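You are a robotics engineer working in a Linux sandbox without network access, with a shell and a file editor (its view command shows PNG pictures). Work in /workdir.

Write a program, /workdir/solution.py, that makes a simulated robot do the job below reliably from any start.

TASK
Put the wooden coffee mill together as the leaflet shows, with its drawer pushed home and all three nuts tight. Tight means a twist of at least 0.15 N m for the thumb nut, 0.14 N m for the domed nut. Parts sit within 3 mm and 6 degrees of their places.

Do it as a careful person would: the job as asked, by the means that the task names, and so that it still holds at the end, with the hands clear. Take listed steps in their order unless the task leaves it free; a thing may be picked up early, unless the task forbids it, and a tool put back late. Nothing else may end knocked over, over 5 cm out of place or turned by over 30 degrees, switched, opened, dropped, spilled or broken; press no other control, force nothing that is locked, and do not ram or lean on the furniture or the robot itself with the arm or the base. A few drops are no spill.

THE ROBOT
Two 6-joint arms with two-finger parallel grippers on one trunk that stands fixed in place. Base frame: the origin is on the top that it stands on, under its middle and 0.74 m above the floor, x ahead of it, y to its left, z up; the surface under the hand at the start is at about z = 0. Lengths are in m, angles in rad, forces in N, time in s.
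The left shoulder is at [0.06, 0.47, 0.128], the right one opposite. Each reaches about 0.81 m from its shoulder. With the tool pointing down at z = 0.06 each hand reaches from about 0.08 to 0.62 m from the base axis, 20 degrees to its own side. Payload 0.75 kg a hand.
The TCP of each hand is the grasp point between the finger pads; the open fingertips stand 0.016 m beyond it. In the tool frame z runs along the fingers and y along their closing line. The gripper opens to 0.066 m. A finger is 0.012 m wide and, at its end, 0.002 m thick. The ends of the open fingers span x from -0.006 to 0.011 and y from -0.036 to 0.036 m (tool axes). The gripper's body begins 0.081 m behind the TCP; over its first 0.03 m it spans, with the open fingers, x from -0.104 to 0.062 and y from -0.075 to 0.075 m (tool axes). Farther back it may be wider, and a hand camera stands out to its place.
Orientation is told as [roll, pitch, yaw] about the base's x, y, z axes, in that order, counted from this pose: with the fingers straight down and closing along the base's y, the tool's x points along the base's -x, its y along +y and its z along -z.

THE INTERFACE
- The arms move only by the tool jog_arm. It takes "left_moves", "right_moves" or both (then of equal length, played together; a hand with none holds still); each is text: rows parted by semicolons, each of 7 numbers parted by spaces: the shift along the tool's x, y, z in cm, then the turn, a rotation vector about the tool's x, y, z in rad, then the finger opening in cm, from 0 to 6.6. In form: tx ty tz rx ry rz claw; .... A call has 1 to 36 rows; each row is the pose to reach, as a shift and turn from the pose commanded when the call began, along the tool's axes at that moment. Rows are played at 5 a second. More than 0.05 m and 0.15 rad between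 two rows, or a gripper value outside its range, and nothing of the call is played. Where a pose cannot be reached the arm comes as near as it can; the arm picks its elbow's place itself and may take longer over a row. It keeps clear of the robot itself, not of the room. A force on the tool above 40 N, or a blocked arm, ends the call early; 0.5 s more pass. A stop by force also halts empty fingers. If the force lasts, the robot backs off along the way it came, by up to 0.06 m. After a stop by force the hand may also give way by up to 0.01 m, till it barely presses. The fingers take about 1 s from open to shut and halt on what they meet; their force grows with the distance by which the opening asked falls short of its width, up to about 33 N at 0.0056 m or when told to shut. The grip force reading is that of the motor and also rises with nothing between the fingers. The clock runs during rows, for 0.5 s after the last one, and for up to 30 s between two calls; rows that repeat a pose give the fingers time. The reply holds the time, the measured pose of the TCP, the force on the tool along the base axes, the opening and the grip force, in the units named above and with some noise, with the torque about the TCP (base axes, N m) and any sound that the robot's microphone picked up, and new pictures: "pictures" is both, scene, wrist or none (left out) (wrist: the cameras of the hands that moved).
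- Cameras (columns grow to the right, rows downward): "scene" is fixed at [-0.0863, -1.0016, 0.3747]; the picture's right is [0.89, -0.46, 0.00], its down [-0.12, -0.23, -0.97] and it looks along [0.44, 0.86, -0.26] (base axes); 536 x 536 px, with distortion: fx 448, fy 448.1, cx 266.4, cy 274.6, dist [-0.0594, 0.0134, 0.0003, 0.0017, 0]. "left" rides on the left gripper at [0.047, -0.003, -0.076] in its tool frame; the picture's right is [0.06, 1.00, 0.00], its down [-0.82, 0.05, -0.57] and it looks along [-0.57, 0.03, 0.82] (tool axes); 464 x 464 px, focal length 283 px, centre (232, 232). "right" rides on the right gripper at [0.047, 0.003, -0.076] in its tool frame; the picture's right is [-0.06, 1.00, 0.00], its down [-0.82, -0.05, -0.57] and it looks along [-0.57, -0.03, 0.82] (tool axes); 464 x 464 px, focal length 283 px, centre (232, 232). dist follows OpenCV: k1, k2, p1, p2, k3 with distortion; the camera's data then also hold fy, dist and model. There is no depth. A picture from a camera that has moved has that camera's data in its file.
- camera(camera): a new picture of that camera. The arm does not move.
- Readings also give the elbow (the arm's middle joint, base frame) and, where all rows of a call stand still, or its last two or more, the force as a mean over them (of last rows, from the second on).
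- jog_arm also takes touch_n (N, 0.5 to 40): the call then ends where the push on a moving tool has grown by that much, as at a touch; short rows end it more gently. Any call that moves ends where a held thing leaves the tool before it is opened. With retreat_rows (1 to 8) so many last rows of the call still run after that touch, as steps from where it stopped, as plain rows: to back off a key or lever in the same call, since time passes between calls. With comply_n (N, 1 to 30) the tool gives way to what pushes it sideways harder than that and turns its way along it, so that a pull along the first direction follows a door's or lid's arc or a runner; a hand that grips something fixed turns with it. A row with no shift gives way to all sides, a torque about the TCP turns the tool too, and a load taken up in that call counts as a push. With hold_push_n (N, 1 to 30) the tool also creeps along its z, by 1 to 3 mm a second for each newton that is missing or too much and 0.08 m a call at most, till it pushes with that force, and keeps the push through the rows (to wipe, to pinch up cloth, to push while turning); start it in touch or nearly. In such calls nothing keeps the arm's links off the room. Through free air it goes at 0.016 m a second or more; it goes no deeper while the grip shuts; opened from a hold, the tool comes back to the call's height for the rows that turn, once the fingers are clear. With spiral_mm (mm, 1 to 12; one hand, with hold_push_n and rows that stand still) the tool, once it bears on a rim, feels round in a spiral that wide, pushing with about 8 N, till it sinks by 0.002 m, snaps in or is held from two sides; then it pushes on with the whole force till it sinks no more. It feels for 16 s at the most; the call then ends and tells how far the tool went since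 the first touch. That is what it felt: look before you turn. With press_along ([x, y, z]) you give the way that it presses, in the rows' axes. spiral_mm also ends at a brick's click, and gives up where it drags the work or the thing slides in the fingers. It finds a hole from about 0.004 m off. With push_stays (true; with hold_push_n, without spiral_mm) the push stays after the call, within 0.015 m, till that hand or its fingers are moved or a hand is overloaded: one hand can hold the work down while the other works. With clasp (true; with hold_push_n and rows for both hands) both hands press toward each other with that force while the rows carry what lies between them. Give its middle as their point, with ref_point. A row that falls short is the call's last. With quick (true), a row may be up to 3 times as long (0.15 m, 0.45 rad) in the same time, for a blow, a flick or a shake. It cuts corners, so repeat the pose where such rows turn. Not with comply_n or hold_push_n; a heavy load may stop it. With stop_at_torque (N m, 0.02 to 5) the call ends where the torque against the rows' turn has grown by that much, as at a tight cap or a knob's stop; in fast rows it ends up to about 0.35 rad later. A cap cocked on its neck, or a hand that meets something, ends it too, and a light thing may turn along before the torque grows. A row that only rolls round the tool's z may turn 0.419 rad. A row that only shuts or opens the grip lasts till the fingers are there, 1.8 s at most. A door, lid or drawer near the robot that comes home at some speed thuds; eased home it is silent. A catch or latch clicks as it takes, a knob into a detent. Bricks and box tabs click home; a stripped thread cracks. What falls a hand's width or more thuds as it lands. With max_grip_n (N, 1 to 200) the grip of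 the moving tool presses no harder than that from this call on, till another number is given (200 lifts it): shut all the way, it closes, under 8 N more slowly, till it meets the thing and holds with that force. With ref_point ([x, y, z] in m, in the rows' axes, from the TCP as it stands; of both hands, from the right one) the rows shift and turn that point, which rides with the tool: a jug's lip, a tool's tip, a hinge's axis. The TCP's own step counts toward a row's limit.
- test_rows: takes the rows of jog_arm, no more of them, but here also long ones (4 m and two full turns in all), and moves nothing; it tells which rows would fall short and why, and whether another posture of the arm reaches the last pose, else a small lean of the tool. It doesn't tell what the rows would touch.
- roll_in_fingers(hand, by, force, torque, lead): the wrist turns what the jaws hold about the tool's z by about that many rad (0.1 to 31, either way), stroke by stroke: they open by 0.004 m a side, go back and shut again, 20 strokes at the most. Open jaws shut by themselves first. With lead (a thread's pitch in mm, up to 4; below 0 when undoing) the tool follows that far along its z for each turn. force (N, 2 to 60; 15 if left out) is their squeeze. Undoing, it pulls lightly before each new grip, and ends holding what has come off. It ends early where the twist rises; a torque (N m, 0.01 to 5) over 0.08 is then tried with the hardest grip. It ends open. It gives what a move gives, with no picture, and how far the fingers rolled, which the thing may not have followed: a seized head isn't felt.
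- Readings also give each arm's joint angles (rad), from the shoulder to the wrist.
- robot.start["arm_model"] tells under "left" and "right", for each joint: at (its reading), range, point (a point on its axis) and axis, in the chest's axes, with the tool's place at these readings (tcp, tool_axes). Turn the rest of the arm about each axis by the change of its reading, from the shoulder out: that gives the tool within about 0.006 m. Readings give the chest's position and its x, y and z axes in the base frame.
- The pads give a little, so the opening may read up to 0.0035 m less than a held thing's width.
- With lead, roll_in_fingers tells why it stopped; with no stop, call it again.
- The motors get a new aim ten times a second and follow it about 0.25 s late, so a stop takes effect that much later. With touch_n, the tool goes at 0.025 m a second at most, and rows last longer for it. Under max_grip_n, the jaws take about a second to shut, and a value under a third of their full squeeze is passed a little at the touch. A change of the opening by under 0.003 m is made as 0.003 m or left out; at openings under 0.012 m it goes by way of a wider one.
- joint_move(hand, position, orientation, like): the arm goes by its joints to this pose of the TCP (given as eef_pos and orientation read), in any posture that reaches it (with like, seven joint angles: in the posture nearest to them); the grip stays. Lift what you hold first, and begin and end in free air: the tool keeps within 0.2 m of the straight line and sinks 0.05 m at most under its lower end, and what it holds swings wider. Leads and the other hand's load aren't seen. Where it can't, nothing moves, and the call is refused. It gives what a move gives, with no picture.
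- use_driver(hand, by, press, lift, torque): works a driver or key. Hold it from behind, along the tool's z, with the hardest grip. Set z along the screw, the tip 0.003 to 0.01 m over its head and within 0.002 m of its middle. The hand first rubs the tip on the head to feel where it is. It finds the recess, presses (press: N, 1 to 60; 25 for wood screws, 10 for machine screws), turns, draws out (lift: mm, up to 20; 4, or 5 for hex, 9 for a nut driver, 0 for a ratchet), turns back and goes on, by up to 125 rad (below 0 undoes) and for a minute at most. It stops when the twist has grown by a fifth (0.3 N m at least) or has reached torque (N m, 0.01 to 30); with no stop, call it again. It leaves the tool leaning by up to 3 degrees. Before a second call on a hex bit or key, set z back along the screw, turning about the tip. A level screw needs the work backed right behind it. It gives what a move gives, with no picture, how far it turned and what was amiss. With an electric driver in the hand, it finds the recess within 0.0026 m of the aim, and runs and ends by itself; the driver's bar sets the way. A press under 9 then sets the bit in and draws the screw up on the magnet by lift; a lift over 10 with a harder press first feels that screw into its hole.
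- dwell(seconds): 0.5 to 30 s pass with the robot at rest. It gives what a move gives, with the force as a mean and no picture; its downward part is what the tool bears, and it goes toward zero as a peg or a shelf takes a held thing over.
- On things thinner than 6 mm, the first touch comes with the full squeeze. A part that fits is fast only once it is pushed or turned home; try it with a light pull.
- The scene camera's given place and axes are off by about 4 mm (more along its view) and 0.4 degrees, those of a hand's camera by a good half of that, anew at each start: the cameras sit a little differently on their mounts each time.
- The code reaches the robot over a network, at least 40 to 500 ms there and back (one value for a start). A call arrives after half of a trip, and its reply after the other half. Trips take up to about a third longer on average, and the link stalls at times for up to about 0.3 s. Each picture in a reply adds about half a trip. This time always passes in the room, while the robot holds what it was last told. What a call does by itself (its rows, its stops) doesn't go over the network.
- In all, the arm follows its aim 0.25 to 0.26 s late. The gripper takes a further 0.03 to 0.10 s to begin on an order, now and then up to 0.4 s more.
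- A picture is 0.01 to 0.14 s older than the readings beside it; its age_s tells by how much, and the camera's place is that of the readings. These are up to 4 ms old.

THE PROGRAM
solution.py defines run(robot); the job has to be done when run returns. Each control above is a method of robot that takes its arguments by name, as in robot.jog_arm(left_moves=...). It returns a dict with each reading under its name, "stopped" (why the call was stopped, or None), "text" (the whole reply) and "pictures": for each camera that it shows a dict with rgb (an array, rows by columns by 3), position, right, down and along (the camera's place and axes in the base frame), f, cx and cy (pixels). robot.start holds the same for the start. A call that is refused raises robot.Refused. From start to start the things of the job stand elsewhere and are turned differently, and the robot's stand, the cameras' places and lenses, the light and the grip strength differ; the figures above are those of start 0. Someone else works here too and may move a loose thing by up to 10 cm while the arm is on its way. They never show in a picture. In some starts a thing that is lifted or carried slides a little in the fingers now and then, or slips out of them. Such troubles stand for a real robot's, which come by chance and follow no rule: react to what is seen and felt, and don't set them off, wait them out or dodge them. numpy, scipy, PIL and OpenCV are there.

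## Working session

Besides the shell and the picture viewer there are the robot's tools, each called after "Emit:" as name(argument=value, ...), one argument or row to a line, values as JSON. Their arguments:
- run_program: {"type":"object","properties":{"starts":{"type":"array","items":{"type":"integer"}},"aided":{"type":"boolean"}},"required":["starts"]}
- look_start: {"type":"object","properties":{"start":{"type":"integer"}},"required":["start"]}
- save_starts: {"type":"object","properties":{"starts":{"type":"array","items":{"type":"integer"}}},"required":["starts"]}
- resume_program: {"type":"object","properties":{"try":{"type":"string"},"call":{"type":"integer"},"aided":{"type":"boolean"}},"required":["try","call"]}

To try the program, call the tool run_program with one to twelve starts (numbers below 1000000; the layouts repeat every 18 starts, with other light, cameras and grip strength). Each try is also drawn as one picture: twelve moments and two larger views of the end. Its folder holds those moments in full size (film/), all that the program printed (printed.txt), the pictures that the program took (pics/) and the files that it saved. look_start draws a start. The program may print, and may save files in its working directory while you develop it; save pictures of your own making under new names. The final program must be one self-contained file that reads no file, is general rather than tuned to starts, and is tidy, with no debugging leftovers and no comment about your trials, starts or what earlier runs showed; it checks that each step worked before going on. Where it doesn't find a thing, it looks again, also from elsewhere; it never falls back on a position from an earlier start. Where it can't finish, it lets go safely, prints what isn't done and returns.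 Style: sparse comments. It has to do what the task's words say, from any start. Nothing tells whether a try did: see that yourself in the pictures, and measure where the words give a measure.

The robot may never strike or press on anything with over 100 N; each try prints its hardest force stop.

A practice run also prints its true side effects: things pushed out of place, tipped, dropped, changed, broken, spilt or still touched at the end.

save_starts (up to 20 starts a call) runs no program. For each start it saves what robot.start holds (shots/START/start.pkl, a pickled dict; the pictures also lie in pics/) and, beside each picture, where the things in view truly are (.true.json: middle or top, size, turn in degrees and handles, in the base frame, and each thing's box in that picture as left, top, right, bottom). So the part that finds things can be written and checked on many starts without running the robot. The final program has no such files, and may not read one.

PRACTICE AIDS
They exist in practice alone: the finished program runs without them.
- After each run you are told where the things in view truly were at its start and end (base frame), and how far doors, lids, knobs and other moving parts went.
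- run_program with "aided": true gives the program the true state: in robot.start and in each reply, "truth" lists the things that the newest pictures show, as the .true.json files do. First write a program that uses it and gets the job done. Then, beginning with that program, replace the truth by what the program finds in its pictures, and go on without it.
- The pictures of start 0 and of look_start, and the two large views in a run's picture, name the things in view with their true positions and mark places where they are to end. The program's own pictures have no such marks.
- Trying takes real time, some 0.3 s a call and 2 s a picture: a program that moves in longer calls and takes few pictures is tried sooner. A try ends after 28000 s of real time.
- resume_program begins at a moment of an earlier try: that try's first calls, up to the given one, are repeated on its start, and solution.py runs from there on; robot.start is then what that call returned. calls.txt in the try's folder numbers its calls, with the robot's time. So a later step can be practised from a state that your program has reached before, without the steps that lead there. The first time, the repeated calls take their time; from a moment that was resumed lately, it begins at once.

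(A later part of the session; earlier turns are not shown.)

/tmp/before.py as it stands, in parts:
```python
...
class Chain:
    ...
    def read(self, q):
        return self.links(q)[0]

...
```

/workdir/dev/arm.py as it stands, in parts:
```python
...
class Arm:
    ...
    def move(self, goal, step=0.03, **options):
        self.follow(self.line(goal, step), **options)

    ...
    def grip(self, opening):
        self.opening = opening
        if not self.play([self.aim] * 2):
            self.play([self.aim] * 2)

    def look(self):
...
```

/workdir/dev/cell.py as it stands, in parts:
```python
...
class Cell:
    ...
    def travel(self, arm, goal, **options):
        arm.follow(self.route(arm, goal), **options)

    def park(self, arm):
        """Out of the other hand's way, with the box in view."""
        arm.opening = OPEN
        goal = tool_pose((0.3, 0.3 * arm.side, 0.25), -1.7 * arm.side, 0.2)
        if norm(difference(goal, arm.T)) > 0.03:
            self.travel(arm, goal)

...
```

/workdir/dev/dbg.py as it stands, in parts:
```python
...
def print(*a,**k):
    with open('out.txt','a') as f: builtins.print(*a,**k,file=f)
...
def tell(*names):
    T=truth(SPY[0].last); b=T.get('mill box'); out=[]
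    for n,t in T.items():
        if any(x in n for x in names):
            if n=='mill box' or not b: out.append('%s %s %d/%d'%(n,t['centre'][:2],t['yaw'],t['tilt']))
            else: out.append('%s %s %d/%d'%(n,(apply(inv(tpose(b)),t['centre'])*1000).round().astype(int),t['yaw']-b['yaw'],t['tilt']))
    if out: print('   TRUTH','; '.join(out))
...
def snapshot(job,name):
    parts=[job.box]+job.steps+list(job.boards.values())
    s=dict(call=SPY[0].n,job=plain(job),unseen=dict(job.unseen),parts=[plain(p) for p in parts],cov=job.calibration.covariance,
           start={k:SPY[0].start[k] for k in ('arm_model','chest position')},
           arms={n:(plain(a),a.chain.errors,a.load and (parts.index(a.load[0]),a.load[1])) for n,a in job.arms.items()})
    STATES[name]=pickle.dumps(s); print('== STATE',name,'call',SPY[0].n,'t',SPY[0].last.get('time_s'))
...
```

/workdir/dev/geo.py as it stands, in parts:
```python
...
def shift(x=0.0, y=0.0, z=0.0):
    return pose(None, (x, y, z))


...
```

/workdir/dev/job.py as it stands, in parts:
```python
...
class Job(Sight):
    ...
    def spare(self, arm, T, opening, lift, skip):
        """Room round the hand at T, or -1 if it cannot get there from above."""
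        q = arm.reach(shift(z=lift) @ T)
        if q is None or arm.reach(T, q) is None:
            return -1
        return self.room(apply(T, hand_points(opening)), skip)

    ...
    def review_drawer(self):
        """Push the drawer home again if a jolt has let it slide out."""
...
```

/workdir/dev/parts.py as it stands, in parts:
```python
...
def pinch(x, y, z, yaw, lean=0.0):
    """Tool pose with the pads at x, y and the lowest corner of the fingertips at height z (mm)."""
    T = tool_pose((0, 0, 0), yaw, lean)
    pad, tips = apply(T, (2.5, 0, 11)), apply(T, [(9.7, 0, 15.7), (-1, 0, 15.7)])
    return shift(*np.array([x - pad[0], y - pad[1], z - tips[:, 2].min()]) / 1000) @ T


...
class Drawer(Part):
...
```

```bash
cd /workdir; cat dev/m5.py; sed -n 1,253p dev/arm.py; grep -n "class Drawer" -A32 dev/parts.py
```

```text
def main(job,robot):
    if job.box.T is None: job.prepare(); snapshot(job,'cal')
    for k,part in enumerate(job.steps):
        if k<getattr(job,'done',0): continue
        job.complete(part); job.done=k+1
        snapshot(job,'done%d'%k)
    for arm in job.arms.values(): job.park(arm)
    tell('')
FRICTION = np.array([0.003, 0.007, 0.006, 0.003, 0.0045, 0.003])
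LOAD_FRICTION = np.array([0, 0.0017, 0, 0, 0, 0])
SAG = np.array([0, 0.0032, 0.0021, 0, 0, 0])
RUN_UP = np.array([0.012, 0.012, 0.012, 0.02, 0.015, 0.02])
EASE = (1, 0.78, 0.58, 0.41, 0.27, 0.16, 0.07, 0)
STRETCH = 0.597


class Trouble(Exception):
    """A step went wrong and may be tried again."""


class Arm:
    """One hand: moves in true coordinates, makes up for joint friction and takes pictures."""

    def __init__(self, robot, name):
        self.robot, self.name = robot, name
        self.side = 1 if name == 'left' else -1
        self.chain = Chain(robot.start['arm_model'][name], np.array(robot.start['chest position']))
        camera = robot.start['pictures'][name]
        axes = Rot.from_matrix(np.array([camera['right'], camera['down'], camera['along']]).T).as_matrix()
        self.given_mount = inv(read_pose(robot.start, name)) @ pose(axes, camera['position'])
        self.opening = OPEN
        self.note(robot.start)
        self.forget()
        self.load, self.grasped, self.held = None, None, 0.0

    @property
    def mount(self):
        return moved(self.given_mount, self.chain.errors[18:])

    @property
    def T(self):
        return self.chain.true(self.q)

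    def note(self, reply):
        self.reply = reply
        joints = np.array(reply[self.name + '_joint angles'])[Chain.USED]
        self.q = self.chain.solve(read_pose(reply, self.name), joints, self.chain.read)[0]
        self.width = reply[self.name + '_grip_width']

    def lag(self, q, heading):
        """How far the command has to lie beyond q for joints that arrive with this heading."""
        load = self.chain.gravity(q)
        return heading * (FRICTION + LOAD_FRICTION * np.abs(load)) - SAG * load

    def play(self, aims, **options):
        """Send joint aims as rows; tells whether all were played."""
        origin = inv(self.chain.read(self.aim))
        steps = [origin @ self.chain.read(aim) for aim in aims]
        rows = [' '.join('%.4f' % v for v in np.r_[D[:3, 3] * 100, rotvec(D[:3, :3]), self.opening * 100])
                for D in steps]
        return self.jog(rows, aims[-1], **options)

    def jog(self, rows, aim, **options):
        self.note(self.robot.jog_arm(**{self.name + '_moves': '; '.join(rows)}, **options))
        self.aim = aim
        slipped = self.load and ('left the tool' in self.reply['text'] or self.width < 0.0003)
        if not (slipped or self.reply['stopped'] or 'out of reach' in self.reply['text']):
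            return True
        self.forget()
        if slipped:
            (part, grip), self.load = self.load, None
            part.T = self.T @ grip
            raise Trouble('the %s slipped out of the fingers' % part.name)
        return False

    def forget(self):
        self.heading, self.goal = np.zeros(6), self.q
        self.aim = self.q + self.lag(self.q, self.heading)

    def reach(self, goal, near=None):
        """Joint angles that put the tool at goal with the arm neither stretched nor folded up, or None."""
        wrist = apply(goal, (0, 0, -0.2)) - self.chain.shoulder
        if norm(wrist) > STRETCH + 0.03 or self.cramped(goal):
            return None
        if near is None:
            bearing = np.arctan2(wrist[1], wrist[0])
            twist = wrap(bearing - yaw_of(goal @ pose(DOWN)))
            near = np.array([-self.side * bearing, 0.2, 1.4, 0, 1.55, -self.side * twist])
        q, ok = self.chain.solve(goal, near, margin=0.06)
        return q if ok and self.stretch(q) < STRETCH else None

    def cramped(self, goal):
        """Whether the hand at goal comes too near the arm's own foot."""
        points = apply(goal, HAND) - self.chain.shoulder
        return np.linalg.norm(np.maximum(points, (-1, -1, 0)), axis=1).min() < 0.1

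    def stretch(self, q):
        return norm(self.chain.links(q)[2][4] - self.chain.shoulder)

    def line(self, goal, step=0.03, start=None):
        """Joint angles along the straight line to goal."""
        q = self.q if start is None else start
        T = self.chain.true(q)
        d = difference(goal, T)
        n = int(np.ceil(max(norm(d[:3]) / step, norm(d[3:]) / min(0.11, 8 * step), 1e-6)))
        path = [q]
        for k in range(1, n + 1):
            q, ok = self.chain.solve(moved(T, d * k / n), q, margin=0.03)
            if not ok:
                raise Trouble('the %s hand cannot reach there' % self.name)
            path.append(q)
        return path

    def sweep(self, a, b, step=0.03):
        """Joint angles evenly between a and b, near enough for one row each."""
        poses = [self.chain.read(q) for q in np.linspace(a, b, 7)]
        d = np.array([difference(A, B) for A, B in zip(poses, poses[1:])])
        rows = 6 * max(np.linalg.norm(d[:, :3], axis=1).max() / step, np.linalg.norm(d[:, 3:], axis=1).max() / 0.11)
        return list(np.linspace(a, b, int(rows) + 2))

    def follow(self, path, learn=1.0, hold=1, **options):
        """Go along joint angles. In free air, learn takes up that share of what is missed at the end."""
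        aims, travel = [], np.zeros(6)
        for a, b in zip(path, path[1:]):
            self.heading = np.clip(self.heading + (b - a) / 0.001, -1, 1)
            travel = np.where((b - a) * travel >= 0, travel, 0) + b - a
            aims.append(b + self.lag(b, self.heading))
        aims = self.sweep(self.aim, aims[0], 0.045)[1:-1] + aims + aims[-1:] * hold
        while aims:
            count = 36 if len(aims) <= 36 else 30
            if not self.play(aims[:count], **options):
                raise Trouble('the %s hand was stopped: %s' % (self.name, self.reply['stopped'] or 'out of reach'))
            aims = aims[count:]
        self.goal = path[-1]
        self.aim = self.aim + learn * (np.abs(travel) > 0.004) * np.clip(self.q - self.goal, -0.01, 0.01)

    def move(self, goal, step=0.03, **options):
        self.follow(self.line(goal, step), **options)

    def go_on(self, goal, step=0.001, learn=0.0, **options):
        """Slowly on to goal from where the last move was meant to end."""
        self.follow(self.line(goal, step, self.goal), learn, **options)

    def settle(self, goal, tolerance=0.0004, height=0.002, back=(0, 0, 0.008)):
        """Come in on goal slowly and with every joint running, as a joint at rest sticks."""
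        q = self.line(goal)[-1]
        run_up = self.line(shift(*back) @ goal, start=q)[-1] - q
        J = self.chain.jacobian(q, goal[:3, 3])[:3]
        for j in np.nonzero(np.abs(run_up) < RUN_UP)[0]:
            sign = np.sign(run_up[j]) if abs(run_up[j]) > 0.004 else -1 if J[:2, j] @ (J @ run_up)[:2] > 0 else 1
            run_up[j] = sign * RUN_UP[j]
        for slack in (1, 1, 1.25, 1.5, 1.75, 2, 2.5, 3):
            self.follow(self.sweep(self.q, q + run_up, 0.015) + [q + run_up * s for s in EASE], learn=0.7)
            miss = difference(self.T, goal)
            blocked = slack > 1 and norm(miss[:3]) > 0.008
            if blocked or norm(miss[:2]) < slack * tolerance and abs(miss[2]) < slack * height:
                break
        note('settled', slack, (miss * 1000).round(1)[:3])
        return miss

    def relax(self, share=0.5):
        """Take back the push of a command that lies beyond what the tool touches."""
        self.goal = self.q
        self.play([self.q + self.lag(self.q, share * self.heading)] * 2)

    def roll(self, angle, step=0.4, **options):
        """Turn the last joint alone; tells whether it went all the way."""
        for part in np.diff(np.linspace(0, angle, int(abs(angle) / step / 34) + 2)):
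            shares = np.linspace(0, 1, int(abs(part) / step) + 2)[1:]
            rows = ['0 0 0 0 0 %.4f %.4f' % (s * part, self.opening * 100) for s in [*shares, 1]]
            if not self.jog(rows, self.aim + np.eye(6)[5] * part, **options):
                return False
        return True

    def grip(self, opening):
        self.opening = opening
        if not self.play([self.aim] * 2):
            self.play([self.aim] * 2)

    def look(self):
        reply = self.robot.camera(camera=self.name)
        if self.name + '_eef_pos' in reply:
            self.note(reply)
        view = View(reply['pictures'][self.name], self.T @ self.mount)
        view.q, view.width, view.tool = self.q, self.width, self.T
        view.cover(finger_areas(self.width), inv(self.mount))
        return view

    def aimed(self, target, yaw, tilt, distance):
        """The tool pose from which the camera looks at target, tilt away from straight down."""
        T = tool_pose((0, 0, 0), yaw, tilt - CAMERA_TILT)
        camera = T @ self.mount
        return shift(*(np.array(target) - distance * camera[:3, 2] - camera[:3, 3])) @ T

    def bearing(self, p):
        return np.arctan2(*(np.array(p[:2]) - self.chain.shoulder[:2])[::-1])


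class Calibration:
    """Finds both arms' errors from sightings of things that stand upright at a known height."""

    def __init__(self, arms):
        self.arms, self.sightings, self.marks, self.fingers = arms, [], [], {}
        self.covariance = np.eye(len(Chain.SIGMA) * len(arms))

    def new_mark(self, T):
        self.marks.append(T)
        return len(self.marks) - 1

    def camera_jacobian(self, arm, q, point):
        """How the errors, in sigmas, move what the camera sees at point."""
        J = arm.chain.jacobian(q, point)
        tool = arm.chain.true(q)
        blocks = [J, J * arm.chain.gravity(q)]
        for R, pivot in ((np.eye(3), arm.chain.shoulder), (tool[:3, :3], (tool @ arm.mount)[:3, 3])):
            blocks.append(np.block([[R, np.cross(R.T, point - pivot).T], [np.zeros((3, 3)), R]]))
        return np.hstack(blocks) * Chain.SIGMA

    def doubt(self, arm, q, point):
        n, k = len(Chain.SIGMA), self.arms.index(arm)
        J = self.camera_jacobian(arm, q, point)
        return J @ self.covariance[k * n:k * n + n, k * n:k * n + n] @ J.T

    def add(self, arm, view, found, mark):
        floor = np.diag(np.r_[[0.0003] * 3, [0.002] * 3] ** 2)
        weight = np.linalg.cholesky(np.linalg.inv(4 * found.covariance + floor)).T
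        self.sightings.append((arm, view.q, inv(view.T) @ found.T, weight, mark))

    def solve(self):
        n = len(Chain.SIGMA)
        first = n * len(self.arms)
        size = first + 3 * len(self.marks)
        scale = np.maximum(Chain.SIGMA, 1e-9)
        for _ in range(4):
            H = np.diag(np.r_[np.ones(first), np.ones(size - first) * 1e-2])
            g = np.r_[np.concatenate([arm.chain.errors / scale for arm in self.arms]), np.zeros(size - first)]
            for k, arm in enumerate(self.arms):
                if arm.name in self.fingers:
                    offset, weight = self.fingers[arm.name]
                    J, part = weight * Chain.SIGMA[18:], slice(k * n + 18, k * n + n)
                    H[part, part] += J.T @ J
                    g[part] += J.T @ weight @ (arm.chain.errors[18:] - offset)
            self.misfit = []
            for arm, q, seen, weight, mark in self.sightings:
                T, k = arm.chain.true(q) @ arm.mount @ seen, self.arms.index(arm)
                r = weight @ difference(T, self.marks[mark])
                J = np.zeros((6, size))
                J[:, k * n:k * n + n] = weight @ self.camera_jacobian(arm, q, T[:3, 3])
                J[:, first + 3 * mark:first + 3 * mark + 3] = -weight[:, [0, 1, 5]]
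                self.misfit.append(norm(r))
                trust = 1 if _ < 2 else 1 / (1 + (norm(r) / 5) ** 2)
                H += trust * J.T @ J
                g += trust * J.T @ r
            step = -np.linalg.solve(H, g)
            for k, arm in enumerate(self.arms):
                arm.chain.errors = arm.chain.errors + step[k * n:k * n + n] * Chain.SIGMA
            for m, (x, y, turn) in enumerate(step[first:].reshape(-1, 3)):
                self.marks[m] = moved(self.marks[m], np.array([x, y, 0, 0, 0, turn]))
        self.covariance = np.linalg.inv(H)[:first, :first]


173:class Drawer(Part):
174-    name, hand, width, period = 'drawer', 'left', 0.004, 2 * np.pi
175-    knob = lathe([(5, 0), (5, 7), (9, 10), (9, 18), (8.5, 19), (7.5, 19.5)], n=20)
176-    mark = slab(-43, 43, -43, -35, 0, 43.5, 2.3) + knob.at(pose(rotation((np.pi / 2, 0, 0)), (0, -0.043, 0.0222)))
177-    wall = ((0, 0), (0, 34.4), (0.28, 35.45), (1.05, 36.22), (2.1, 36.5), (3.15, 36.22), (3.92, 35.45), (4.2, 34.4),
178-            (4.2, 4))
179-    shape = mark + loft([oblong(inset - 36, 36 - inset, inset - 35, 63 - inset, z) for inset, z in wall])
180-    solids = [prism(36, 50, 0, 36, y=13), prism(43, 4, 0, 44, y=-39), prism(9, 10, 13, 31, y=-53)]
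181-    seat, side, pushed, dip = shift(0, -0.020, 0.010), 0.034, False, 0.025
182-    falls = (0, 90), (0, -90)
183-    holds = straddles((30, 0, 18), 36.5, ENDWISE) + straddles((-30, 0, 18), 36.5, ENDWISE)
184-
185-    def grasps(self):
186-        return [(pinch(34 * side, -19, 20, np.pi / 2, 0.21), 0) for side in (1, -1)]
187-
188-    def engaged(self, off):
189-        x, y, z = apply(off, (0, 0.063, 0))
190-        return abs(x) < 0.004 and y > -0.032 and abs(z) < 0.006 and abs(yaw_of(off)) < 0.15
191-
192-
193-class Ring(Part):
194-    name, hand, width, gap = 'burr ring', 'left', 0.040, 0.009
195-    shape = lathe([(20, 0), (20, 20), (27.1, 20), (27.1, 24), (20, 24), (20, 34), (16.5, 34), (15, 0)], closed=True)
196-    solids = [drum(20, 0, 34), drum(27, 20, 24)]
197-    seat, entries = shift(z=0.075), (0.020,)
198-    falls = (0, 70.5), (0, 125), (0, 180)
199-    holds = (straddles((0, 0, 9), 40, ACROSS, FROM_BELOW) + straddles((0, 0, 32.5), 40, ACROSS, FROM_ABOVE)
200-             + straddles((0, 0, 17), 34, ENDWISE))
201-
202-    def grasps(self):
203-        return [(pinch(0, 0, 25.5, yaw, lean), lean) for yaw in YAWS for lean in LEANS]
204-
205-
```

```bash
cd /workdir; cat dev/cell.py; ls runs | tail -40
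```

```text
FIXED = [drum(48, 0, 45), drum(35, 45, 105), drum(22, 105, 160, -15), drum(22, 160, 220, -45), drum(22, 220, 300, -85),
         *(prism(150, 260, z, z + 45, 622 + 0.7 * z, -390) for z in range(0, 270, 45))]
UNSEEN = {'left': prism(140, 160, 0, 138, 320, 270), 'right': prism(140, 160, 0, 60, 320, -330)}
FLOOR = 0.024
MARGIN = 0.015
FOUND = 0.42
LIKELY = 0.47
SURE = 0.52
NOTHING = Fit(np.eye(4), 0.0, 0)
MIDDLE = spin(-np.pi / 2, (0.245, -0.04, 0))
SIDES = {'left': (0.32, 0.24), 'right': (0.32, -0.33)}
BOX_VIEWS = ((0, 0.85, 0.3), (0.7, 0.65, 0.26), (1.4, 0.6, 0.24), (0, 0.45, 0.22), (-0.7, 0.65, 0.24),
             (-1.3, 0.6, 0.23), (-0.8, 1.1, 0.25), (0, 1.2, 0.27), (0.6, 1.1, 0.26), (0, 0.7, 0.2))
TABLE_VIEWS = ((0, 0.06, 0, 0.35), (0, -0.06, 0, 0.35), (0.04, 0, 0.8, 0.6), (-0.04, 0, 1.5, 0.5))
CLOSE_VIEWS = ((0, 0.6), (1, 0.6), (-1, 0.6), (0, 0.15), (2, 0.6), (-2, 0.6), (1.2, 0.2), (-1.2, 0.2), (3, 0.5))


def upright(T, z):
    return spin(yaw_of(T), (T[0, 3], T[1, 3], z))


def best(fits):
    return max(fits, key=lambda f: f.score, default=NOTHING)


class Cell:
    """The two arms, what stands where, and clear ways between."""

    def __init__(self, robot):
        self.left, self.right = Arm(robot, 'left'), Arm(robot, 'right')
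        self.arms = {'left': self.left, 'right': self.right}
        self.calibration = Calibration([self.left, self.right])
        self.box, self.drawer, self.shaft, self.collar, self.crank = Box(), Drawer(), Shaft(), Collar(), Crank()
        self.hopper, self.dome = Hopper(), DomedNut()
        self.steps = [self.drawer, Ring(), self.shaft, self.hopper, Bridge(), ThumbNut(-0.05), ThumbNut(0.05),
                      self.collar, self.crank, self.dome]
        self.boards = {'left': LeftBoard(), 'right': RightBoard()}
        self.unseen = dict(UNSEEN)

    def other(self, arm):
        return self.left if arm is self.right else self.right

    def standing(self, skip=()):
        held = [arm.load[0] for arm in self.arms.values() if arm.load]
        return [p for p in [self.box] + self.steps if p.T is not None and p not in held and p not in skip]

    def room(self, points, skip=()):
        """Least distance from points to anything that stands about."""
        centre = (points.min(0) + points.max(0)) / 2
        radius = norm(points.max(0) - centre)
        least = 0.04
        things = [(np.eye(4), FIXED + list(self.unseen.values()))] + [(inv(p.T), p.solids) for p in self.standing(skip)]
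        for T, solids in things:
            near = [s for s in solids if distance(apply(T, [centre]), s)[0] < radius + least]
            if near:
                local = apply(T, points)
                least = min(least, *(distance(local, s).min() for s in near))
        return least

    def ground(self, points):
        """Each point's distance from the table and the boards."""
        return np.min([points[:, 2]] + [distance(apply(inv(board.T), points), solid) for board in self.boards.values()
                                        if board.T is not None for solid in board.solids], axis=0)

    def clear(self, arm, q):
        if q is None:
            return False
        T = arm.chain.true(q)
        points = apply(T, hand_points(arm.width if arm.load else arm.opening))
        if arm.load:
            part, grip = arm.load
            points = np.vstack([points] + [apply(shift(z=-dip) @ T @ grip, part.points) for dip in {0, part.dip}])
        return min(self.room(points), points[:, 2].min() - FLOOR) > MARGIN

    def route(self, arm, goal, step=0.03):
        """Joint angles up, across and down to goal, no higher than needed."""
        def rise(way):
            T = shift(z=0.015) @ arm.chain.true(way[-1])
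            inward = np.r_[(arm.chain.shoulder - T[:3, 3])[:2], 0]
            for back in (0, 0.015, 0.03, 0.05, -0.05, -0.1):
                q = arm.reach(shift(*inward * back) @ T, way[-1])
                if q is not None and T[2, 3] < 0.45:
                    return q
            return None

        def lengthen(*ways):
            for way in ways:
                q = rise(way)
                if q is not None:
                    return way.append(q)
            raise Trouble('the %s hand finds no clear way' % arm.name)

        end = arm.reach(goal, arm.q if norm(difference(goal, arm.T)[3:]) < 0.5 else None)
        end = arm.reach(goal) if end is None else end
        if end is None:
            raise Trouble('the %s hand cannot reach there' % arm.name)
        ways = [arm.q], [end]
        for way in ways:
            while not self.clear(arm, way[-1]):
                lengthen(way)
        while True:
            across = arm.sweep(ways[0][-1], ways[1][-1], step)
            if all(self.clear(arm, q) for q in across[1:-1]):
                return ways[0][:-1] + across + ways[1][-2::-1]
            lengthen(*sorted(ways, key=lambda way: arm.chain.true(way[-1])[2, 3]))

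    def travel(self, arm, goal, **options):
        arm.follow(self.route(arm, goal), **options)

    def park(self, arm):
        """Out of the other hand's way, with the box in view."""
        arm.opening = OPEN
        goal = tool_pose((0.3, 0.3 * arm.side, 0.25), -1.7 * arm.side, 0.2)
        if norm(difference(goal, arm.T)) > 0.03:
            self.travel(arm, goal)

    def look_from(self, arm, goal):
        self.travel(arm, goal, hold=2)
        return arm.look()

    def look_at(self, arm, target, yaw, tilt, away):
        """A picture of target from about that direction, or None if the arm cannot get there."""
        for more in (0, 0.15, 0.3, 0.45):
            goal = arm.aimed(target, yaw, tilt + more, away + 0.08 * more)
            if self.clear(arm, arm.reach(goal)):
                return self.look_from(arm, goal)
        return None


class Sight(Cell):
    """Finds the box and the parts in the hand cameras' pictures."""

    def around(self, T, skip=()):
        """Shapes near T that may hide a part of it."""
        things = [(p.shape, p.T) for p in self.standing(skip) if norm(p.T[:2, 3] - T[:2, 3]) < 0.13 + p.radius]
        return things + [(arm.load[0].shape, arm.T @ arm.load[1]) for arm in self.arms.values()
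                         if arm.load and arm.load[0] not in skip]

    def calibrate(self, arm):
        """Learn the arm's errors from views of the box and of its own fingers."""
        cal, B, count = self.calibration, MIDDLE if self.box.T is None else self.box.T, 0
        for turn, tilt, away in BOX_VIEWS:
            centre = B[:3, 3] + (0, 0, 0.1)
            view = self.look_at(arm, centre, arm.bearing(centre) - arm.side * turn, tilt, away)
            if view is None:
                continue
            doubt = cal.doubt(arm, view.q, B[:3, 3])
            if not cal.marks:
                places = search([view], Box.shape, B, 0.13, np.radians(np.arange(-75, 76, 7.5)), keep=5)
                spread = spread_of(doubt + np.diag([0.003, 0.003, 0, 0, 0, 0.06]) ** 2)
            else:
                radius = 3 * np.sqrt(doubt[0, 0] + doubt[1, 1]) + 0.005
                turns = (-0.1, 0, 0.1) if radius > 0.03 else (0,)
                places = search([view], Box.shape, B, min(radius, 0.07), turns, keep=3)
                spread = spread_of(4 * doubt + np.diag([0.003, 0.003, 0.003, 0.02, 0.02, 0.03]) ** 2)
            found = best(fit([view], Box.shape, T, spread, reaches=(8, 6, 4, 2.5)) for _, T in places)
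            found = fit([view], Box.shape, found.T, freedom(found.T, (10, 10, 10), (5, 5, 5)), reaches=(3, 2.5))
            if found.score < 0.5:
                note('cal missed', arm.name, turn, tilt, '%.2f' % found.score, show=(view, [(Box.shape, found.T)]))
                continue
            if not cal.marks:
                cal.new_mark(upright(found.T, 0))
            cal.add(arm, view, found, 0)
            cal.solve()
            B = self.box.T = cal.marks[0]
            count += 1
        if count < 3:
            raise Trouble('the %s camera does not find the box' % arm.name)
        self.sight_fingers(arm)
        self.box.T = cal.marks[0]
        note('cal', arm.name, count, 'views, misfit %.1f' % max(cal.misfit))

    def sight_fingers(self, arm):
        offsets, weights = [], []
        for yaw, lean in ((-0.5, -0.2), (-1.2, -0.3), (0.2, -0.4)):
            self.travel(arm, tool_pose((0.3, 0.3 * arm.side, 0.22), yaw * arm.side, lean))
            for opening in (0.025, OPEN):
                arm.grip(opening)
                view = arm.look()
                view.T, view.covered = np.eye(4), np.zeros_like(view.covered)
                T = inv(arm.mount)
                spread = about(freedom(T, (1.5, 1.2, 1.8), (0.2, 0.2, 0.2)), T, np.zeros(3))
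                starts = [T @ shift(x, y) for x in (0, -0.002, 0.002) for y in (0, -0.002, 0.002)]
                found = best(fit([view], finger_edges(arm.width), S, spread, reaches=(8, 6, 4, 2.5), prior=T)
                             for S in starts)
                change = np.block([[-np.eye(3), -np.cross(found.T[:3, 3], np.eye(3)).T],
                                   [np.zeros((3, 3)), -np.eye(3)]])
                change = np.kron(np.eye(2), arm.mount[:3, :3]) @ change
                covariance = 4 * change @ found.covariance @ change.T + np.diag([0.0002] * 3 + [0.002] * 3) ** 2
                note('fingers', arm.name, '%.2f' % found.score, (difference(inv(found.T), arm.mount) * 1000).round(1))
                if found.score > 0.7:
                    offsets.append(difference(inv(found.T), arm.given_mount))
                    weights.append(np.linalg.inv(covariance))
            if len(offsets) > 1:
                break
        if offsets:
            weight = sum(weights)
            offset = np.linalg.solve(weight, sum(w @ o for w, o in zip(weights, offsets)))
            self.calibration.fingers[arm.name] = offset, np.linalg.cholesky(weight).T
            self.calibration.solve()

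    def match(self, view, part, T, others=()):
        """The part fitted near T in one view; its score counts the mark too."""
        turn = 5 if part.period or abs(T[2, 2]) < 0.9 else 0
        found = fit([view], part.shape, T, freedom(np.eye(4), (3, 3, 1.2), (0.3, 0.3, turn)), others, (5, 3, 2.5))
        if part.mark and found.count:
            spread = freedom(T, (0.2, 0.2, 0), (0, 0, 0))
            mark = fit([view], part.mark, found.T, spread, [(part.shape, found.T), *others], (2.5,))
            if mark.count > 5:
                found.score = 0.65 * found.score + 0.35 * mark.score
        return found

    def judge(self, views, part, T):
        """The part slid along its ground to suit all the views."""
        fits = [self.match(view, part, T, self.around(T, [part])) for view in views]
        counts, scores = np.array([(f.count, f.score) for f in fits]).T
        shares = counts / [max(len(view.samples(part.shape, T, everywhere=True)[0]), 20) for view in views]
        shares[shares < 0.4] = 0
        weights = shares * scores ** 4 + 1e-9
        step = weights @ [difference(f.T, T) for f in fits] / weights.sum()
        return Fit(moved(T, step * (1, 1, 0, 0, 0, 1)), (shares @ scores + 0.15) / (shares.sum() + 0.5), counts.sum())

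    def candidates(self, views, part, place, radius, heights, postures=(np.eye(4),)):
        """Likely poses of a part that rests at one of the heights, the best first."""
        found = []
        for posture in postures:
            turns = part.turns(np.radians(7.5 if part.period > 2 else 30))
            if abs(posture[2, 2]) < 0.99:
                turns = np.arange(0, 2 * np.pi, min(0.4, 0.007 / part.radius))
            for z in heights:
                places = search(views, part.shape.at(posture), shift(*place[:2], z), radius, turns, keep=6, detail=60)
                found += [self.judge(views, part, T @ posture) for _, T in places if self.vacant(part, T @ posture)]
        return sorted(found, key=lambda f: -f.score)

    def vacant(self, part, T):
        return self.room(apply(T, [part.middle]), [part]) > 0.002

    def table_views(self, arm, place):
        arm.opening = OPEN
        views = [self.look_at(arm, (place[0] + x, place[1] + y * arm.side, BOARD), -turn * arm.side, tilt, 0.3)
                 for x, y, turn, tilt in TABLE_VIEWS]
        return [view for view in views if view]

    def survey(self, arm):
        """Look over an arm's side of the table and share out what is seen among its parts."""
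        place, board = SIDES[arm.name], self.boards[arm.name]
        views = self.table_views(arm, place)
        if not views:
            raise Trouble('the %s camera cannot look over its side' % arm.name)
        del self.unseen[arm.name]
        turns = np.radians(np.arange(-21, 22, 3.5))
        places = search(views, board.shape, spin(yaw_of(MIDDLE), (*place, 0)), 0.1, turns, detail=80)
        found = best(fit(views, board.shape, T, freedom(T, (4, 4, 0), (0, 0, 2))) for _, T in places)
        note('survey board', '%.2f' % found.score)
        board.T = found.T if found.score > FOUND else None
        choices = [(0.0, [])]
        for part in (p for p in self.steps if p.hand == arm.name):
            found = self.candidates(views, part, place, 0.18, [part.rest])
            if best(found).score < FOUND:
                found = self.candidates(views, part, place, 0.18, {BOARD, 0.0} - {part.rest})
            note('survey', part.name, *['%.2f' % f.score for f in found[:5]])
            choices += [(gain + f.score - FOUND, taken + [(part, f.T)]) for gain, taken in choices for f in found[:5]
                        if f.score > FOUND and not any(part.overlaps(f.T, p, U) or p.overlaps(U, part, f.T)
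                                                       or norm((f.T - U)[:2, 3]) < 0.015 for p, U in taken)]
            choices = sorted(choices, key=lambda c: -c[0])[:40]
        for part, T in choices[0][1]:
            part.T = T

    def close_views(self, arm, target, away):
        """Three pictures of target from different sides, with the box out of the way."""
        arm.opening, views = OPEN, []
        for turn, tilt in CLOSE_VIEWS:
            yaw = arm.bearing(target) - turn * arm.side
            eye = (arm.aimed(target, yaw, tilt, away) @ arm.mount)[:3, 3]
            if len(views) < 3 and not hidden(np.array([target - eye]), [(Box.shape, shift(*-eye) @ self.box.T)])[0]:
                views += filter(None, [self.look_at(arm, target, yaw, tilt, away)])
        return views

    def over_mill(self, place):
        return np.abs(apply(inv(self.box.T), place)[:2]).max() < 0.06

    def inspect(self, arm, part, place, radius):
        """Look closely at a place, on the table or on the mill, for the part in any posture."""
        on_mill = self.over_mill(place)
        target = apply(self.box.T, (0, 0, 0.13)) if on_mill else np.r_[place[:2], BOARD + part.middle[2] / 2]
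        views = self.close_views(arm, target, 0.14 + (0.06 if on_mill else radius) + part.radius / 2)
        if len(views) < 2:
            return NOTHING
        if on_mill:
            seat = self.sight_box(views[0]) @ part.seat
            found = self.candidates(views, part, self.box.T[:2, 3], 0.07, [0.095], part.postures())[:2]
            for height in np.arange(0, max(part.entries, default=0) + 0.004, 0.005):
                places = search(views, part.shape, shift(z=height) @ seat, 0.012, part.turns(0.13), keep=1, detail=60)
                found += [self.judge(views, part, T) for _, T in places]
        else:
            found = self.candidates(views, part, place, radius, {0.0, BOARD, part.rest}, part.postures())
        found.sort(key=lambda f: -f.score)
        leaning = [self.lean_fit(views, part, f.T) for f in found[:3]]
        resting, leaning = best(found), best(f for f in leaning if on_mill or self.vacant(part, f.T))
        found = leaning if leaning.score > resting.score + 0.04 else resting
        note('inspect', part.name, len(views), '%.2f/%.2f' % (resting.score, leaning.score), found.count, 'tilt %.0f' % np.degrees(tilt_of(found.T)), (apply(found.T, part.middle) * 1000).round(), show=(views[0], [(part.shape, found.T)]))
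        return found if found.count >= 80 else NOTHING

    def lean_fit(self, views, part, T):
        """The part fitted near T at any height and slant."""
        middle, others = apply(T, part.middle), self.around(T, [part])
        spread = about(freedom(np.eye(4), (4, 4, 5), (10, 10, 10)), T, middle)
        step = min(0.35, 0.012 / part.radius)
        starts = [shift(*middle) @ pose(rotation((x, y, 0))) @ shift(*-middle) @ T
                  for x, y in step * np.array([(0, 0), (1, 0), (-1, 0), (0, 1), (0, -1)])]
        found = best(fit(views, part.shape, S, spread, others, (10, 7, 4)) for S in starts)
        return self.judge(views, part, fit(views, part.shape, found.T, spread, others, (5, 3, 2.5)).T)

    def sightings(self, arm, part, last):
        """Look for a part where it was last, then along its way, on the mill and round about."""
        centre, side = self.box.T[:3, 3], np.r_[SIDES[arm.name], 0]
        regions = [side, centre + (-0.1, 0.08 * arm.side, 0), centre + (0.15, 0.08 * arm.side, 0)]
        if last is not None:
            last = apply(last, part.middle)
            if last[2] < 0.08 or self.over_mill(last):
                yield self.inspect(arm, part, last, 0.04)
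            regions.insert(0, last if part.origin is None else (last + part.origin) / 2)
        tried = []
        for region in regions:
            views = self.table_views(arm, region)
            found = self.candidates(views, part, region, 0.17, (0.0, BOARD), part.postures()) if views else []
            note('scan', part.name, region[:2], *['%.2f' % f.score for f in found[:5]])
            for f in found[:6]:
                place = apply(f.T, part.middle)
                if f.score > max(0.3, found[0].score - 0.1) and all(norm(place - p) > 0.025 for p in tried):
                    tried.append(place)
                    yield self.inspect(arm, part, place, 0.02)
            if region is regions[0]:
                yield self.inspect(arm, part, centre, 0.06)

    def find(self, arm, part):
        last, part.T, found = part.T, None, NOTHING
        for sighting in self.sightings(arm, part, last):
            found = best([found, sighting])
            if found.score > SURE:
                break
        if found.score < LIKELY:
            raise Trouble('the %s is not to be seen' % part.name)
        part.T, part.astray = found.T, True

    def sight_box(self, view, B=None):
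        """The box as this view shows it; B is a pose seen a moment ago, to be corrected only a little."""
        others = self.around(self.box.T, [self.box])
        found = None
        if B is not None:
            found = fit([view], Box.shape, B, freedom(B, (0.5, 0.5, 0.4), (0.1, 0.1, 0.2)), others, (3, 2.5))
        if not found or found.score < 0.55:
            B = self.box.T
            found = fit([view], Box.shape, B, freedom(B, (4, 4, 1), (0.3, 0.3, 2)), others, (12, 6, 4, 2.5))
        if found.score < 0.82:
            farther = self.seek_box(view, 0.022, np.radians(np.arange(-9, 10, 3)))
            found = farther if farther.score > found.score + 0.05 else found
        note('box', '%.2f' % found.score, found.count, (difference(found.T, self.box.T) * 1000).round(1)[[0, 1, 2, 5]], show=(view, [(Box.shape, found.T)] + others))
        if found.score < 0.45 or found.count < 60:
            raise Trouble('the box is not where it was')
        self.move_box(found.T)
        return found.T

    def seek_box(self, view, radius, turns):
        B = self.box.T
        mounted = [(p.shape, inv(B) @ p.T) for p in self.steps if p.mounted]
        held = [(arm.load[0].shape, arm.T @ arm.load[1]) for arm in self.arms.values() if arm.load]
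        mill = total([Box.shape] + [shape.at(T) for shape, T in mounted])
        return best(fit([view], Box.shape, T, freedom(T, (3, 3, 1), (0.3, 0.3, 3)),
                        held + [(shape, T @ X) for shape, X in mounted], (6, 4, 2.5))
                    for _, T in search([view], mill, B, radius, turns))

    def find_box(self, arm):
        """Look for the box from farther off, wherever it may have got to."""
        centre = self.box.T[:3, 3] + (0, 0, 0.06 if arm.load else 0.1)
        for turn in (0, 0.7, -0.7):
            view = self.look_at(arm, centre, arm.bearing(centre) + turn, 0.8, 0.3)
            if view:
                found = self.seek_box(view, 0.12, np.radians(np.arange(-45, 46, 7.5)))
                note('find box', '%.2f' % found.score, found.count, (difference(found.T, self.box.T) * 1000).round(1)[[0, 1, 2, 5]], show=(view, [(Box.shape, found.T)]))
                if found.score > 0.5:
                    return self.move_box(found.T)
        raise Trouble('the box is not to be seen')

    def move_box(self, T):
        T = upright(T, 0)
        for part in self.steps:
            if part.mounted:
                part.T = T @ inv(self.box.T) @ part.T
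        self.box.T = T

    def sight_part(self, view, part):
        """A loose part's pose, corrected from a close view."""
        def seen(kind):
            places = search([view], kind.shape, part.T, 0.012, turns, keep=6)
            return best(self.match(view, kind, T, others) for _, T in places)

        turns = {0: (0,), np.pi / 2: np.radians(np.arange(-45, 45, 10))}.get(part.period, (-0.1, 0, 0.1))
        turns = turns if tilt_of(part.T) < 0.1 else (0,)
        others = self.around(part.T, [part])
        found = seen(part)
        note('refind', part.name, '%.2f' % found.score, (difference(found.T, part.T) * 1000).round(1)[[0, 1, 2, 5]], show=(view, [(part.shape, found.T)]))
        # From afar the two kinds of nut look much alike.
        if isinstance(part, ThumbNut) and tilt_of(part.T) < 0.1 and not self.over_mill(part.T[:3, 3]):
            rival = seen(self.dome)
            note('rival', '%.2f' % rival.score)
            if best([found, rival]).score > FOUND and rival.score > found.score - 0.1:
                part.T, self.dome.T = self.dome.T, rival.T
                raise Trouble('that is the domed nut')
        if found.score < FOUND:
            raise Trouble('the %s is not where it was' % part.name)
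        return found.T

    def sight_load(self, arm, view):
        """Correct the pose of the part in the hand, which may have slid in the fingers."""
        part = arm.load[0]

        def near(T, shifts, turns):
            spread = freedom(view.tool, shifts, np.multiply(turns, (1, 1, part.period > 0)))
            return fit([view], part.shape, T, about(spread, T, (view.tool @ PADS)[:3, 3]), reaches=(8, 6, 4, 2.5))

        found = near(view.tool @ arm.grasped[-1], (1.2, 0.7, 0.8), (1.2, 2, 3))
        slides = [(0, z, roll, pitch) for z in (0, 0.004, 0.008)
                  for roll, pitch in ((0, 0), (0.06, 0), (-0.06, 0), (0, 0.13), (0, -0.13))]
        slides += [(x, z, 0, 0) for x in (-0.004, 0.004) for z in (0, 0.005)]
        starts = [PADS @ pose(rotation((roll, pitch, 0)), (x, 0, z)) @ inv(PADS) @ arm.grasped[0]
                  for x, z, roll, pitch in slides]
        slid = best(near(view.tool @ T, (2.5, 0.7, 2.5), (2, 6, 4)) for T in starts + [arm.load[1]])
        note('load', '%.2f/%.2f' % (found.score, slid.score), found.count, (difference(inv(view.tool) @ found.T, arm.grasped[0]) * 1000).round(1), (difference(inv(view.tool) @ slid.T, arm.grasped[0]) * 1000).round(1) if slid.score > found.score + 0.03 else '', show=(view, [(part.shape, found.T)]))
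        if slid.score > found.score + 0.05:
            found = slid
            arm.grasped.append(inv(view.tool) @ found.T)
        arm.load = part, inv(view.tool) @ found.T
        return found.score

054_start242
054_start243
054_start244
054_start245
054_start246
054_start247
055_start245
056_start245
057_start245
058_start245
059_start245
060_start260
060_start261
060_start262
060_start263
060_start264
060_start265
060_start266
060_start267
060_start268
060_start269
060_start270
060_start271
061_start261
062_start122
063_start261
064_start272
064_start273
064_start274
064_start275
064_start276
064_start277
064_start278
064_start279
064_start280
064_start281
064_start282
064_start283
065_start277
066_start277
```

```bash
cd /workdir; cat > dev/m17.py <<'E'
def main(job,robot):
    for arm in job.arms.values(): job.park(arm)
    job.review_drawer(); tell('drawer','mill box')
    arm=job.left; B=job.box.T
    G=B@Drawer.seat@pinch(0,-58,24,np.pi/2,0.7)
    print('spare',job.spare(arm,G,0.03,0.04,[job.drawer,job.box]))
    arm.opening=0.035
    up=-G[:3,2]
    job.travel(arm,shift(*0.05*up)@G)
    arm.move(G,0.005); arm.grip(0); print('width',arm.width)
    arm.move(shift(*B[:3,:3]@(0,-0.014,0))@G,0.002); arm.grip(0.035); arm.move(shift(*0.05*up)@arm.T,0.006)
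    arm.look(); tell('drawer','mill box')
    job.park(arm); snapshot(job,'pulled')
    job.review_drawer()
    for arm in job.arms.values(): job.park(arm)
    job.left.look(); tell('')
E
./b m17 044_start122 done9; cat s; cat o; cat q
```

```text
/workdir/runs/044_start122/log.pkl call 736
ok 2287 lines
#!/usr/bin/env python3
# s RUN [scale] items: N = shown overlay (cropped), fN = shown overlay (full), vN = plain view
exec(open('/workdir/dev/tools2.py').read())
d=load(sys.argv[1]); ims=[]; scale=1; cols=4; gain=1
labels=[]
for a in sys.argv[2:]:
    if a[0]=='x': scale=int(a[1:]); continue
    if a[0]=='c': cols=int(a[1:]); continue
    if a[0]=='g': gain=float(a[1:]); continue
    labels.append(a)
    if a[0]=='v':
        a=a[1:].split(':'); im=np.clip(d['views'][int(a[0])]['rgb'][::-1,::-1]*float(gain),0,255).astype(np.uint8)
        if len(a)>1: x0,y0,x1,y1=map(int,a[1].split(',')); im=im[y0:y1,x0:x1]
        ims.append(cv2.resize(im,None,fx=scale,fy=scale,interpolation=cv2.INTER_CUBIC)); continue
    i,items,T,tag=d['shown'][int(a.lstrip('f'))]; v=mk(d,i); v.T=T
    ims.append(draw(v,[(globals()[n].shape,X) for n,X in items],scale,None if a[0]=='f' else 'auto',gain=gain,pad=15))
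sheet(ims,cols=cols,labels=labels)
#!/bin/bash
for f in /workdir/runs/$1*/out.txt; do echo "## $f"; sed 's/ *<[0-9]* v[0-9]*>//; s/  */ /g' $f | grep -v '^\[[0-9]*\] \(box 0\.[6-9]\|refind.* 0\.[5-9][0-9] \|fingers\)\|== STATE\|^ File\|^ [~^ ]*$' ; done
#!/usr/bin/env python3
# q RUN: short digest
import glob,sys,re
for f in sorted(glob.glob(f'/workdir/runs/{sys.argv[1]}*/out.txt')):
    print('##',f.split('/')[-2]); row=[]
    L=[re.sub(r' +',' ',re.sub(r' *<\d+ v\d+>','',l.strip())) for l in open(f)]
    def out(s):
        global row
        if row: print('  ',' '.join(row)); row=[]
        if s: print(s[:210])
    for l in L:
        m=re.match(r'\[(\d+)\] (\S+) ?(.*)',l); w=m.group(3).split() if m else []; k=m.group(2) if m else ''
        if l.startswith('TRUTH'):
            if prev=='inspect' or prev=='Trouble': out('   '+re.sub(r'TRUTH |mill box.*?(; |$)','',l))
        elif k=='plan': row.append('|%s %s'%(m.group(1),w[0][:6] if w[0]!='burr' else w[1]))
        elif k=='sunk': row.append('s'+w[1])
        elif k=='wiggle': row.append('w'+w[-1])
        elif k=='closed': F=w[-1]
        elif k=='run': row.append('rd'+w[-1])
        elif k=='stroke': row.append('%s%s'%(w[0][1:],'!' if w[1]=='True' else ''))
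        elif k=='bear': row.append('B')
        elif k=='in': row.append('in')
        elif k=='drawer' and w[0]=='out': row.append('out'+w[1])
        elif k=='crank': row.append('crank'+w[1])
        elif k=='load':
            a,b=map(float,w[0].split('/'))
            if b>a+0.05: row.append('slid')
            if max(a,b)<0.55: row.append('load%.2f'%max(a,b))
        elif k=='seated': 
            sc=float(next(x for x in w if re.match(r'0\.\d\d',x)))
            if sc<0.55: row.append('seated%.2f'%sc)
        elif k=='box':
            if w[0]=='off': row.append('off'+''.join(w[1:]).replace('.',' ')[:0])
            elif float(w[0])<0.55: row.append('box'+w[0])
        elif k=='refind':
            sc=float(next(x for x in w if re.match(r'-?0\.\d\d',x)))
            if sc<0.55: row.append('refind%.2f'%sc)
        elif k in('inspect','scan','turn'): out(l)
        elif k=='settled':
            if float(w[0])>=2: row.append('settle'+w[0])
        elif k in('survey','cal','fingers','key','drawer','find') or 'torque grew' in l or l.startswith(('== STATE','File','^','~','raise','try:','job.','self.','return','arm.')): pass
        else: out(l)
        prev=k or l.split(' ')[0]
    out('')
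    T=[l for l in L if l.startswith('TRUTH')]
    print('   grip',F,'END',re.sub(r'grounds |burr |brass |shaft b|notched |mill |TRUTH ','',T[-1]) if T else '')
```

Emit:
resume_program(
  try="044_start122",
  call=736,
  aided=true,
)

```text
start 122: the program ran to its end; ended at 1552 s after 8 calls; force stops 0; side effects: none; picture: runs/067_start122/film.png
truly, at the start (base frame, m): mill box middle [0.231, -0.081, 0.077], turned -92.0 degrees; grounds drawer middle [0.271, 0.313, 0.031], turned -95.0 degrees; burr ring middle [0.388, 0.319, 0.027], turned -95.0 degrees; burr shaft middle [0.365, 0.221, 0.075], turned -95.0 degrees; brass hopper middle [0.232, 0.181, 0.027], turned -95.0 degrees; shaft bridge middle [0.415, -0.33, 0.026], turned -90.0 degrees; notched collar middle [0.295, -0.42, 0.015], turned -90.0 degrees; mill crank middle [0.337, -0.324, 0.04], turned -90.0 degrees; domed nut middle [0.235, -0.37, 0.02], turned -90.0 degrees; thumb nut middle [0.245, -0.25, 0.016], turned -90.0 degrees; thumb nut middle [0.245, -0.31, 0.016], turned -90.0 degrees; mill fittings board middle [0.325, -0.33, 0.011], turned -90.0 degrees; box mill leaflet middle [0.607, -0.392, 0.133], turned -98.0 degrees; mill parts board middle [0.307, 0.245, 0.012], turned -95.0 degrees
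truly, at the end (base frame, m): mill box middle [0.251, -0.085, 0.077], turned -99.0 degrees; grounds drawer middle [0.226, -0.081, 0.031], turned -98.0 degrees; burr ring middle [0.252, -0.086, 0.092], turned -150.0 degrees; burr shaft middle [0.252, -0.086, 0.117], turned -109.0 degrees; brass hopper middle [0.252, -0.086, 0.116], turned -132.0 degrees; shaft bridge middle [0.252, -0.086, 0.138], turned -99.0 degrees; notched collar middle [0.252, -0.087, 0.154], turned -16.0 degrees; mill crank middle [0.245, -0.13, 0.177], turned -100.0 degrees; domed nut middle [0.252, -0.087, 0.178], turned -167.0 degrees; thumb nut middle [0.26, -0.036, 0.147], turned -56.0 degrees; thumb nut middle [0.244, -0.135, 0.147], turned -56.0 degrees; mill fittings board middle [0.325, -0.33, 0.011], turned -90.0 degrees; mill parts board middle [0.307, 0.245, 0.012], turned -95.0 degrees; box mill leaflet middle [0.607, -0.392, 0.133], turned -98.0 degrees
```

```bash
cd /workdir; cat runs/067_start122/out.txt; cat runs/067_start122/printed.txt; tail -12 runs/067_start122/calls.txt | cut -c1-200
```

```text
[740] box 0.83 343 [ 0.1  0.2  0.1 -0.7] <0 v0>
[740] drawer out 0.2 0.63 139 <1 v0>
   TRUTH mill box [0.251, -0.085] -99/0; grounds drawer [  1 -20  31] 0/0
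spare 0.037424502396774834
width 0.0154
  [744] jog_arm NOTE stopped in row 7 (left hand): the held thing left the tool
Traceback (most recent call last):
  File "solution.py", line 2268, in run
    try: main(job,SPY[0])
         ~~~~^^^^^^^^^^^^
  File "solution.py", line 2281, in main
    arm.move(shift(*B[:3,:3]@(0,-0.014,0))@G,0.002); arm.grip(0.035); arm.move(shift(*0.05*up)@arm.T,0.006)
    ~~~~~~~~^^^^^^^^^^^^^^^^^^^^^^^^^^^^^^^^^^^^^^^
  File "solution.py", line 852, in move
    self.follow(self.line(goal, step), **options)
    ~~~~~~~~~~~^^^^^^^^^^^^^^^^^^^^^^^^^^^^^^^^^^
  File "solution.py", line 846, in follow
    raise Trouble('the %s hand was stopped: %s' % (self.name, self.reply['stopped'] or 'out of reach'))
<run_path>.Trouble: the left hand was stopped: stopped in row 7 (left hand): the held thing left the tool; the commanded pose is now the measured one

733 1526.8 s jog_arm
734 1528.7 s jog_arm
735 1533.8 s jog_arm
736 1533.9 s camera
737 1535.0 s dwell
738 1537.1 s jog_arm
739 1541.8 s jog_arm
740 1541.9 s camera
741 1545.1 s jog_arm
742 1548.0 s jog_arm
743 1549.4 s jog_arm
744 1551.7 s jog_arm
```

```bash
cd /workdir; python3 - <<'E'
s=open('dev/m17.py').read()
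s=s.replace("    arm.move(shift(*B[:3,:3]@(0,-0.014,0))@G,0.002); arm.grip(0.035);","    try: arm.move(shift(*B[:3,:3]@(0,-0.014,0))@G,0.002)\n    except Trouble as t: print(t)\n    arm.grip(0.035);")
open('dev/m17.py','w').write(s)
E
./b m17 044_start122 done9
```

```text
/workdir/runs/044_start122/log.pkl call 736
ok 2289 lines
```

Emit:
resume_program(
  try="044_start122",
  call=736,
  aided=true,
)

```text
start 122: the program ran to its end; ended at 1595 s after 24 calls; force stops 0; side effects: none; picture: runs/068_start122/film.png
truly, at the start (base frame, m): mill box middle [0.231, -0.081, 0.077], turned -92.0 degrees; grounds drawer middle [0.271, 0.313, 0.031], turned -95.0 degrees; burr ring middle [0.388, 0.319, 0.027], turned -95.0 degrees; burr shaft middle [0.365, 0.221, 0.075], turned -95.0 degrees; brass hopper middle [0.232, 0.181, 0.027], turned -95.0 degrees; shaft bridge middle [0.415, -0.33, 0.026], turned -90.0 degrees; notched collar middle [0.295, -0.42, 0.015], turned -90.0 degrees; mill crank middle [0.337, -0.324, 0.04], turned -90.0 degrees; domed nut middle [0.235, -0.37, 0.02], turned -90.0 degrees; thumb nut middle [0.245, -0.25, 0.016], turned -90.0 degrees; thumb nut middle [0.245, -0.31, 0.016], turned -90.0 degrees; mill fittings board middle [0.325, -0.33, 0.011], turned -90.0 degrees; box mill leaflet middle [0.607, -0.392, 0.133], turned -98.0 degrees; mill parts board middle [0.307, 0.245, 0.012], turned -95.0 degrees
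truly, at the end (base frame, m): mill box middle [0.251, -0.085, 0.077], turned -99.0 degrees; grounds drawer middle [0.231, -0.081, 0.031], turned -99.0 degrees; burr ring middle [0.252, -0.086, 0.092], turned -150.0 degrees; burr shaft middle [0.252, -0.086, 0.117], turned -109.0 degrees; brass hopper middle [0.252, -0.086, 0.116], turned -132.0 degrees; shaft bridge middle [0.252, -0.086, 0.138], turned -99.0 degrees; notched collar middle [0.252, -0.087, 0.154], turned -16.0 degrees; mill crank middle [0.245, -0.13, 0.177], turned -100.0 degrees; domed nut middle [0.252, -0.087, 0.179], turned -167.0 degrees; thumb nut middle [0.26, -0.036, 0.147], turned -56.0 degrees; thumb nut middle [0.244, -0.135, 0.147], turned -56.0 degrees; mill fittings board middle [0.325, -0.33, 0.011], turned -90.0 degrees; mill parts board middle [0.307, 0.245, 0.012], turned -95.0 degrees; box mill leaflet middle [0.607, -0.392, 0.133], turned -98.0 degrees
```

```bash
cd /workdir; cat runs/068_start122/out.txt
```

```text
resumed off left [-0.0041 -0.0106  0.0056  0.0013  0.003  -0.0032]
[740] box 0.84 336 [ 0.4  0.4 -0.  -0.1] <0 v0>
[740] drawer out 0.2 0.64 138 <1 v0>
   TRUTH mill box [0.251, -0.085] -99/0; grounds drawer [  1 -20  31] 0/0
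spare 0.037634340315316546
width 0.0154
  [744] jog_arm NOTE stopped in row 7 (left hand): the held thing left the tool
the left hand was stopped: stopped in row 7 (left hand): the held thing left the tool; the commanded pose is now the measured one
   TRUTH mill box [0.251, -0.085] -99/0; grounds drawer [  0 -25  31] 1/0
== STATE pulled call 748 t 1561.3
[750] box 0.83 323 [-0.4 -0.  -0.1 -1.6] <2 v2>
[750] drawer out 5.4 0.73 137 <3 v2>
[752] box 0.81 387 [-0.2 -0.4 -0.   4.5] <4 v3>
[752] drawer out 5.1 0.66 181 <5 v3>
   TRUTH mill box [0.251, -0.085] -99/0; grounds drawer [  0 -25  31] 1/0
[758] box 0.81 401 [ 0.3 -0.1  0.1 -0.5] <6 v4>
[758] drawer out 0.2 0.65 181 <7 v4>
   TRUTH mill box [0.251, -0.085] -99/0; grounds drawer [ -1 -20  31] 0/0
   TRUTH mill box [0.251, -0.085] -99/0; grounds drawer [ -1 -20  31] 0/0; burr ring [ 1  1 92] -51/0; burr shaft [  1   1 117] -10/1; brass hopper [  1   1 116] -33/0; shaft bridge [  1   1 138] 0/0; notched collar [  2   1 154] 83/1; mill crank [ 45   1 177] -1/1; domed nut [  2   1 179] -68/1; thumb nut [-50   1 147] 43/0; thumb nut2 [ 50   1 147] 43/0; mill fittings board [230 111  11] 9/0; mill parts board [-335    4   12] 4/0; box mill leaflet [248 400 133] 1/0
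```

```bash
cd /workdir; ./b m16 065_start277 done1
```

```text
/workdir/runs/065_start277/log.pkl call 175
ok 2283 lines
```

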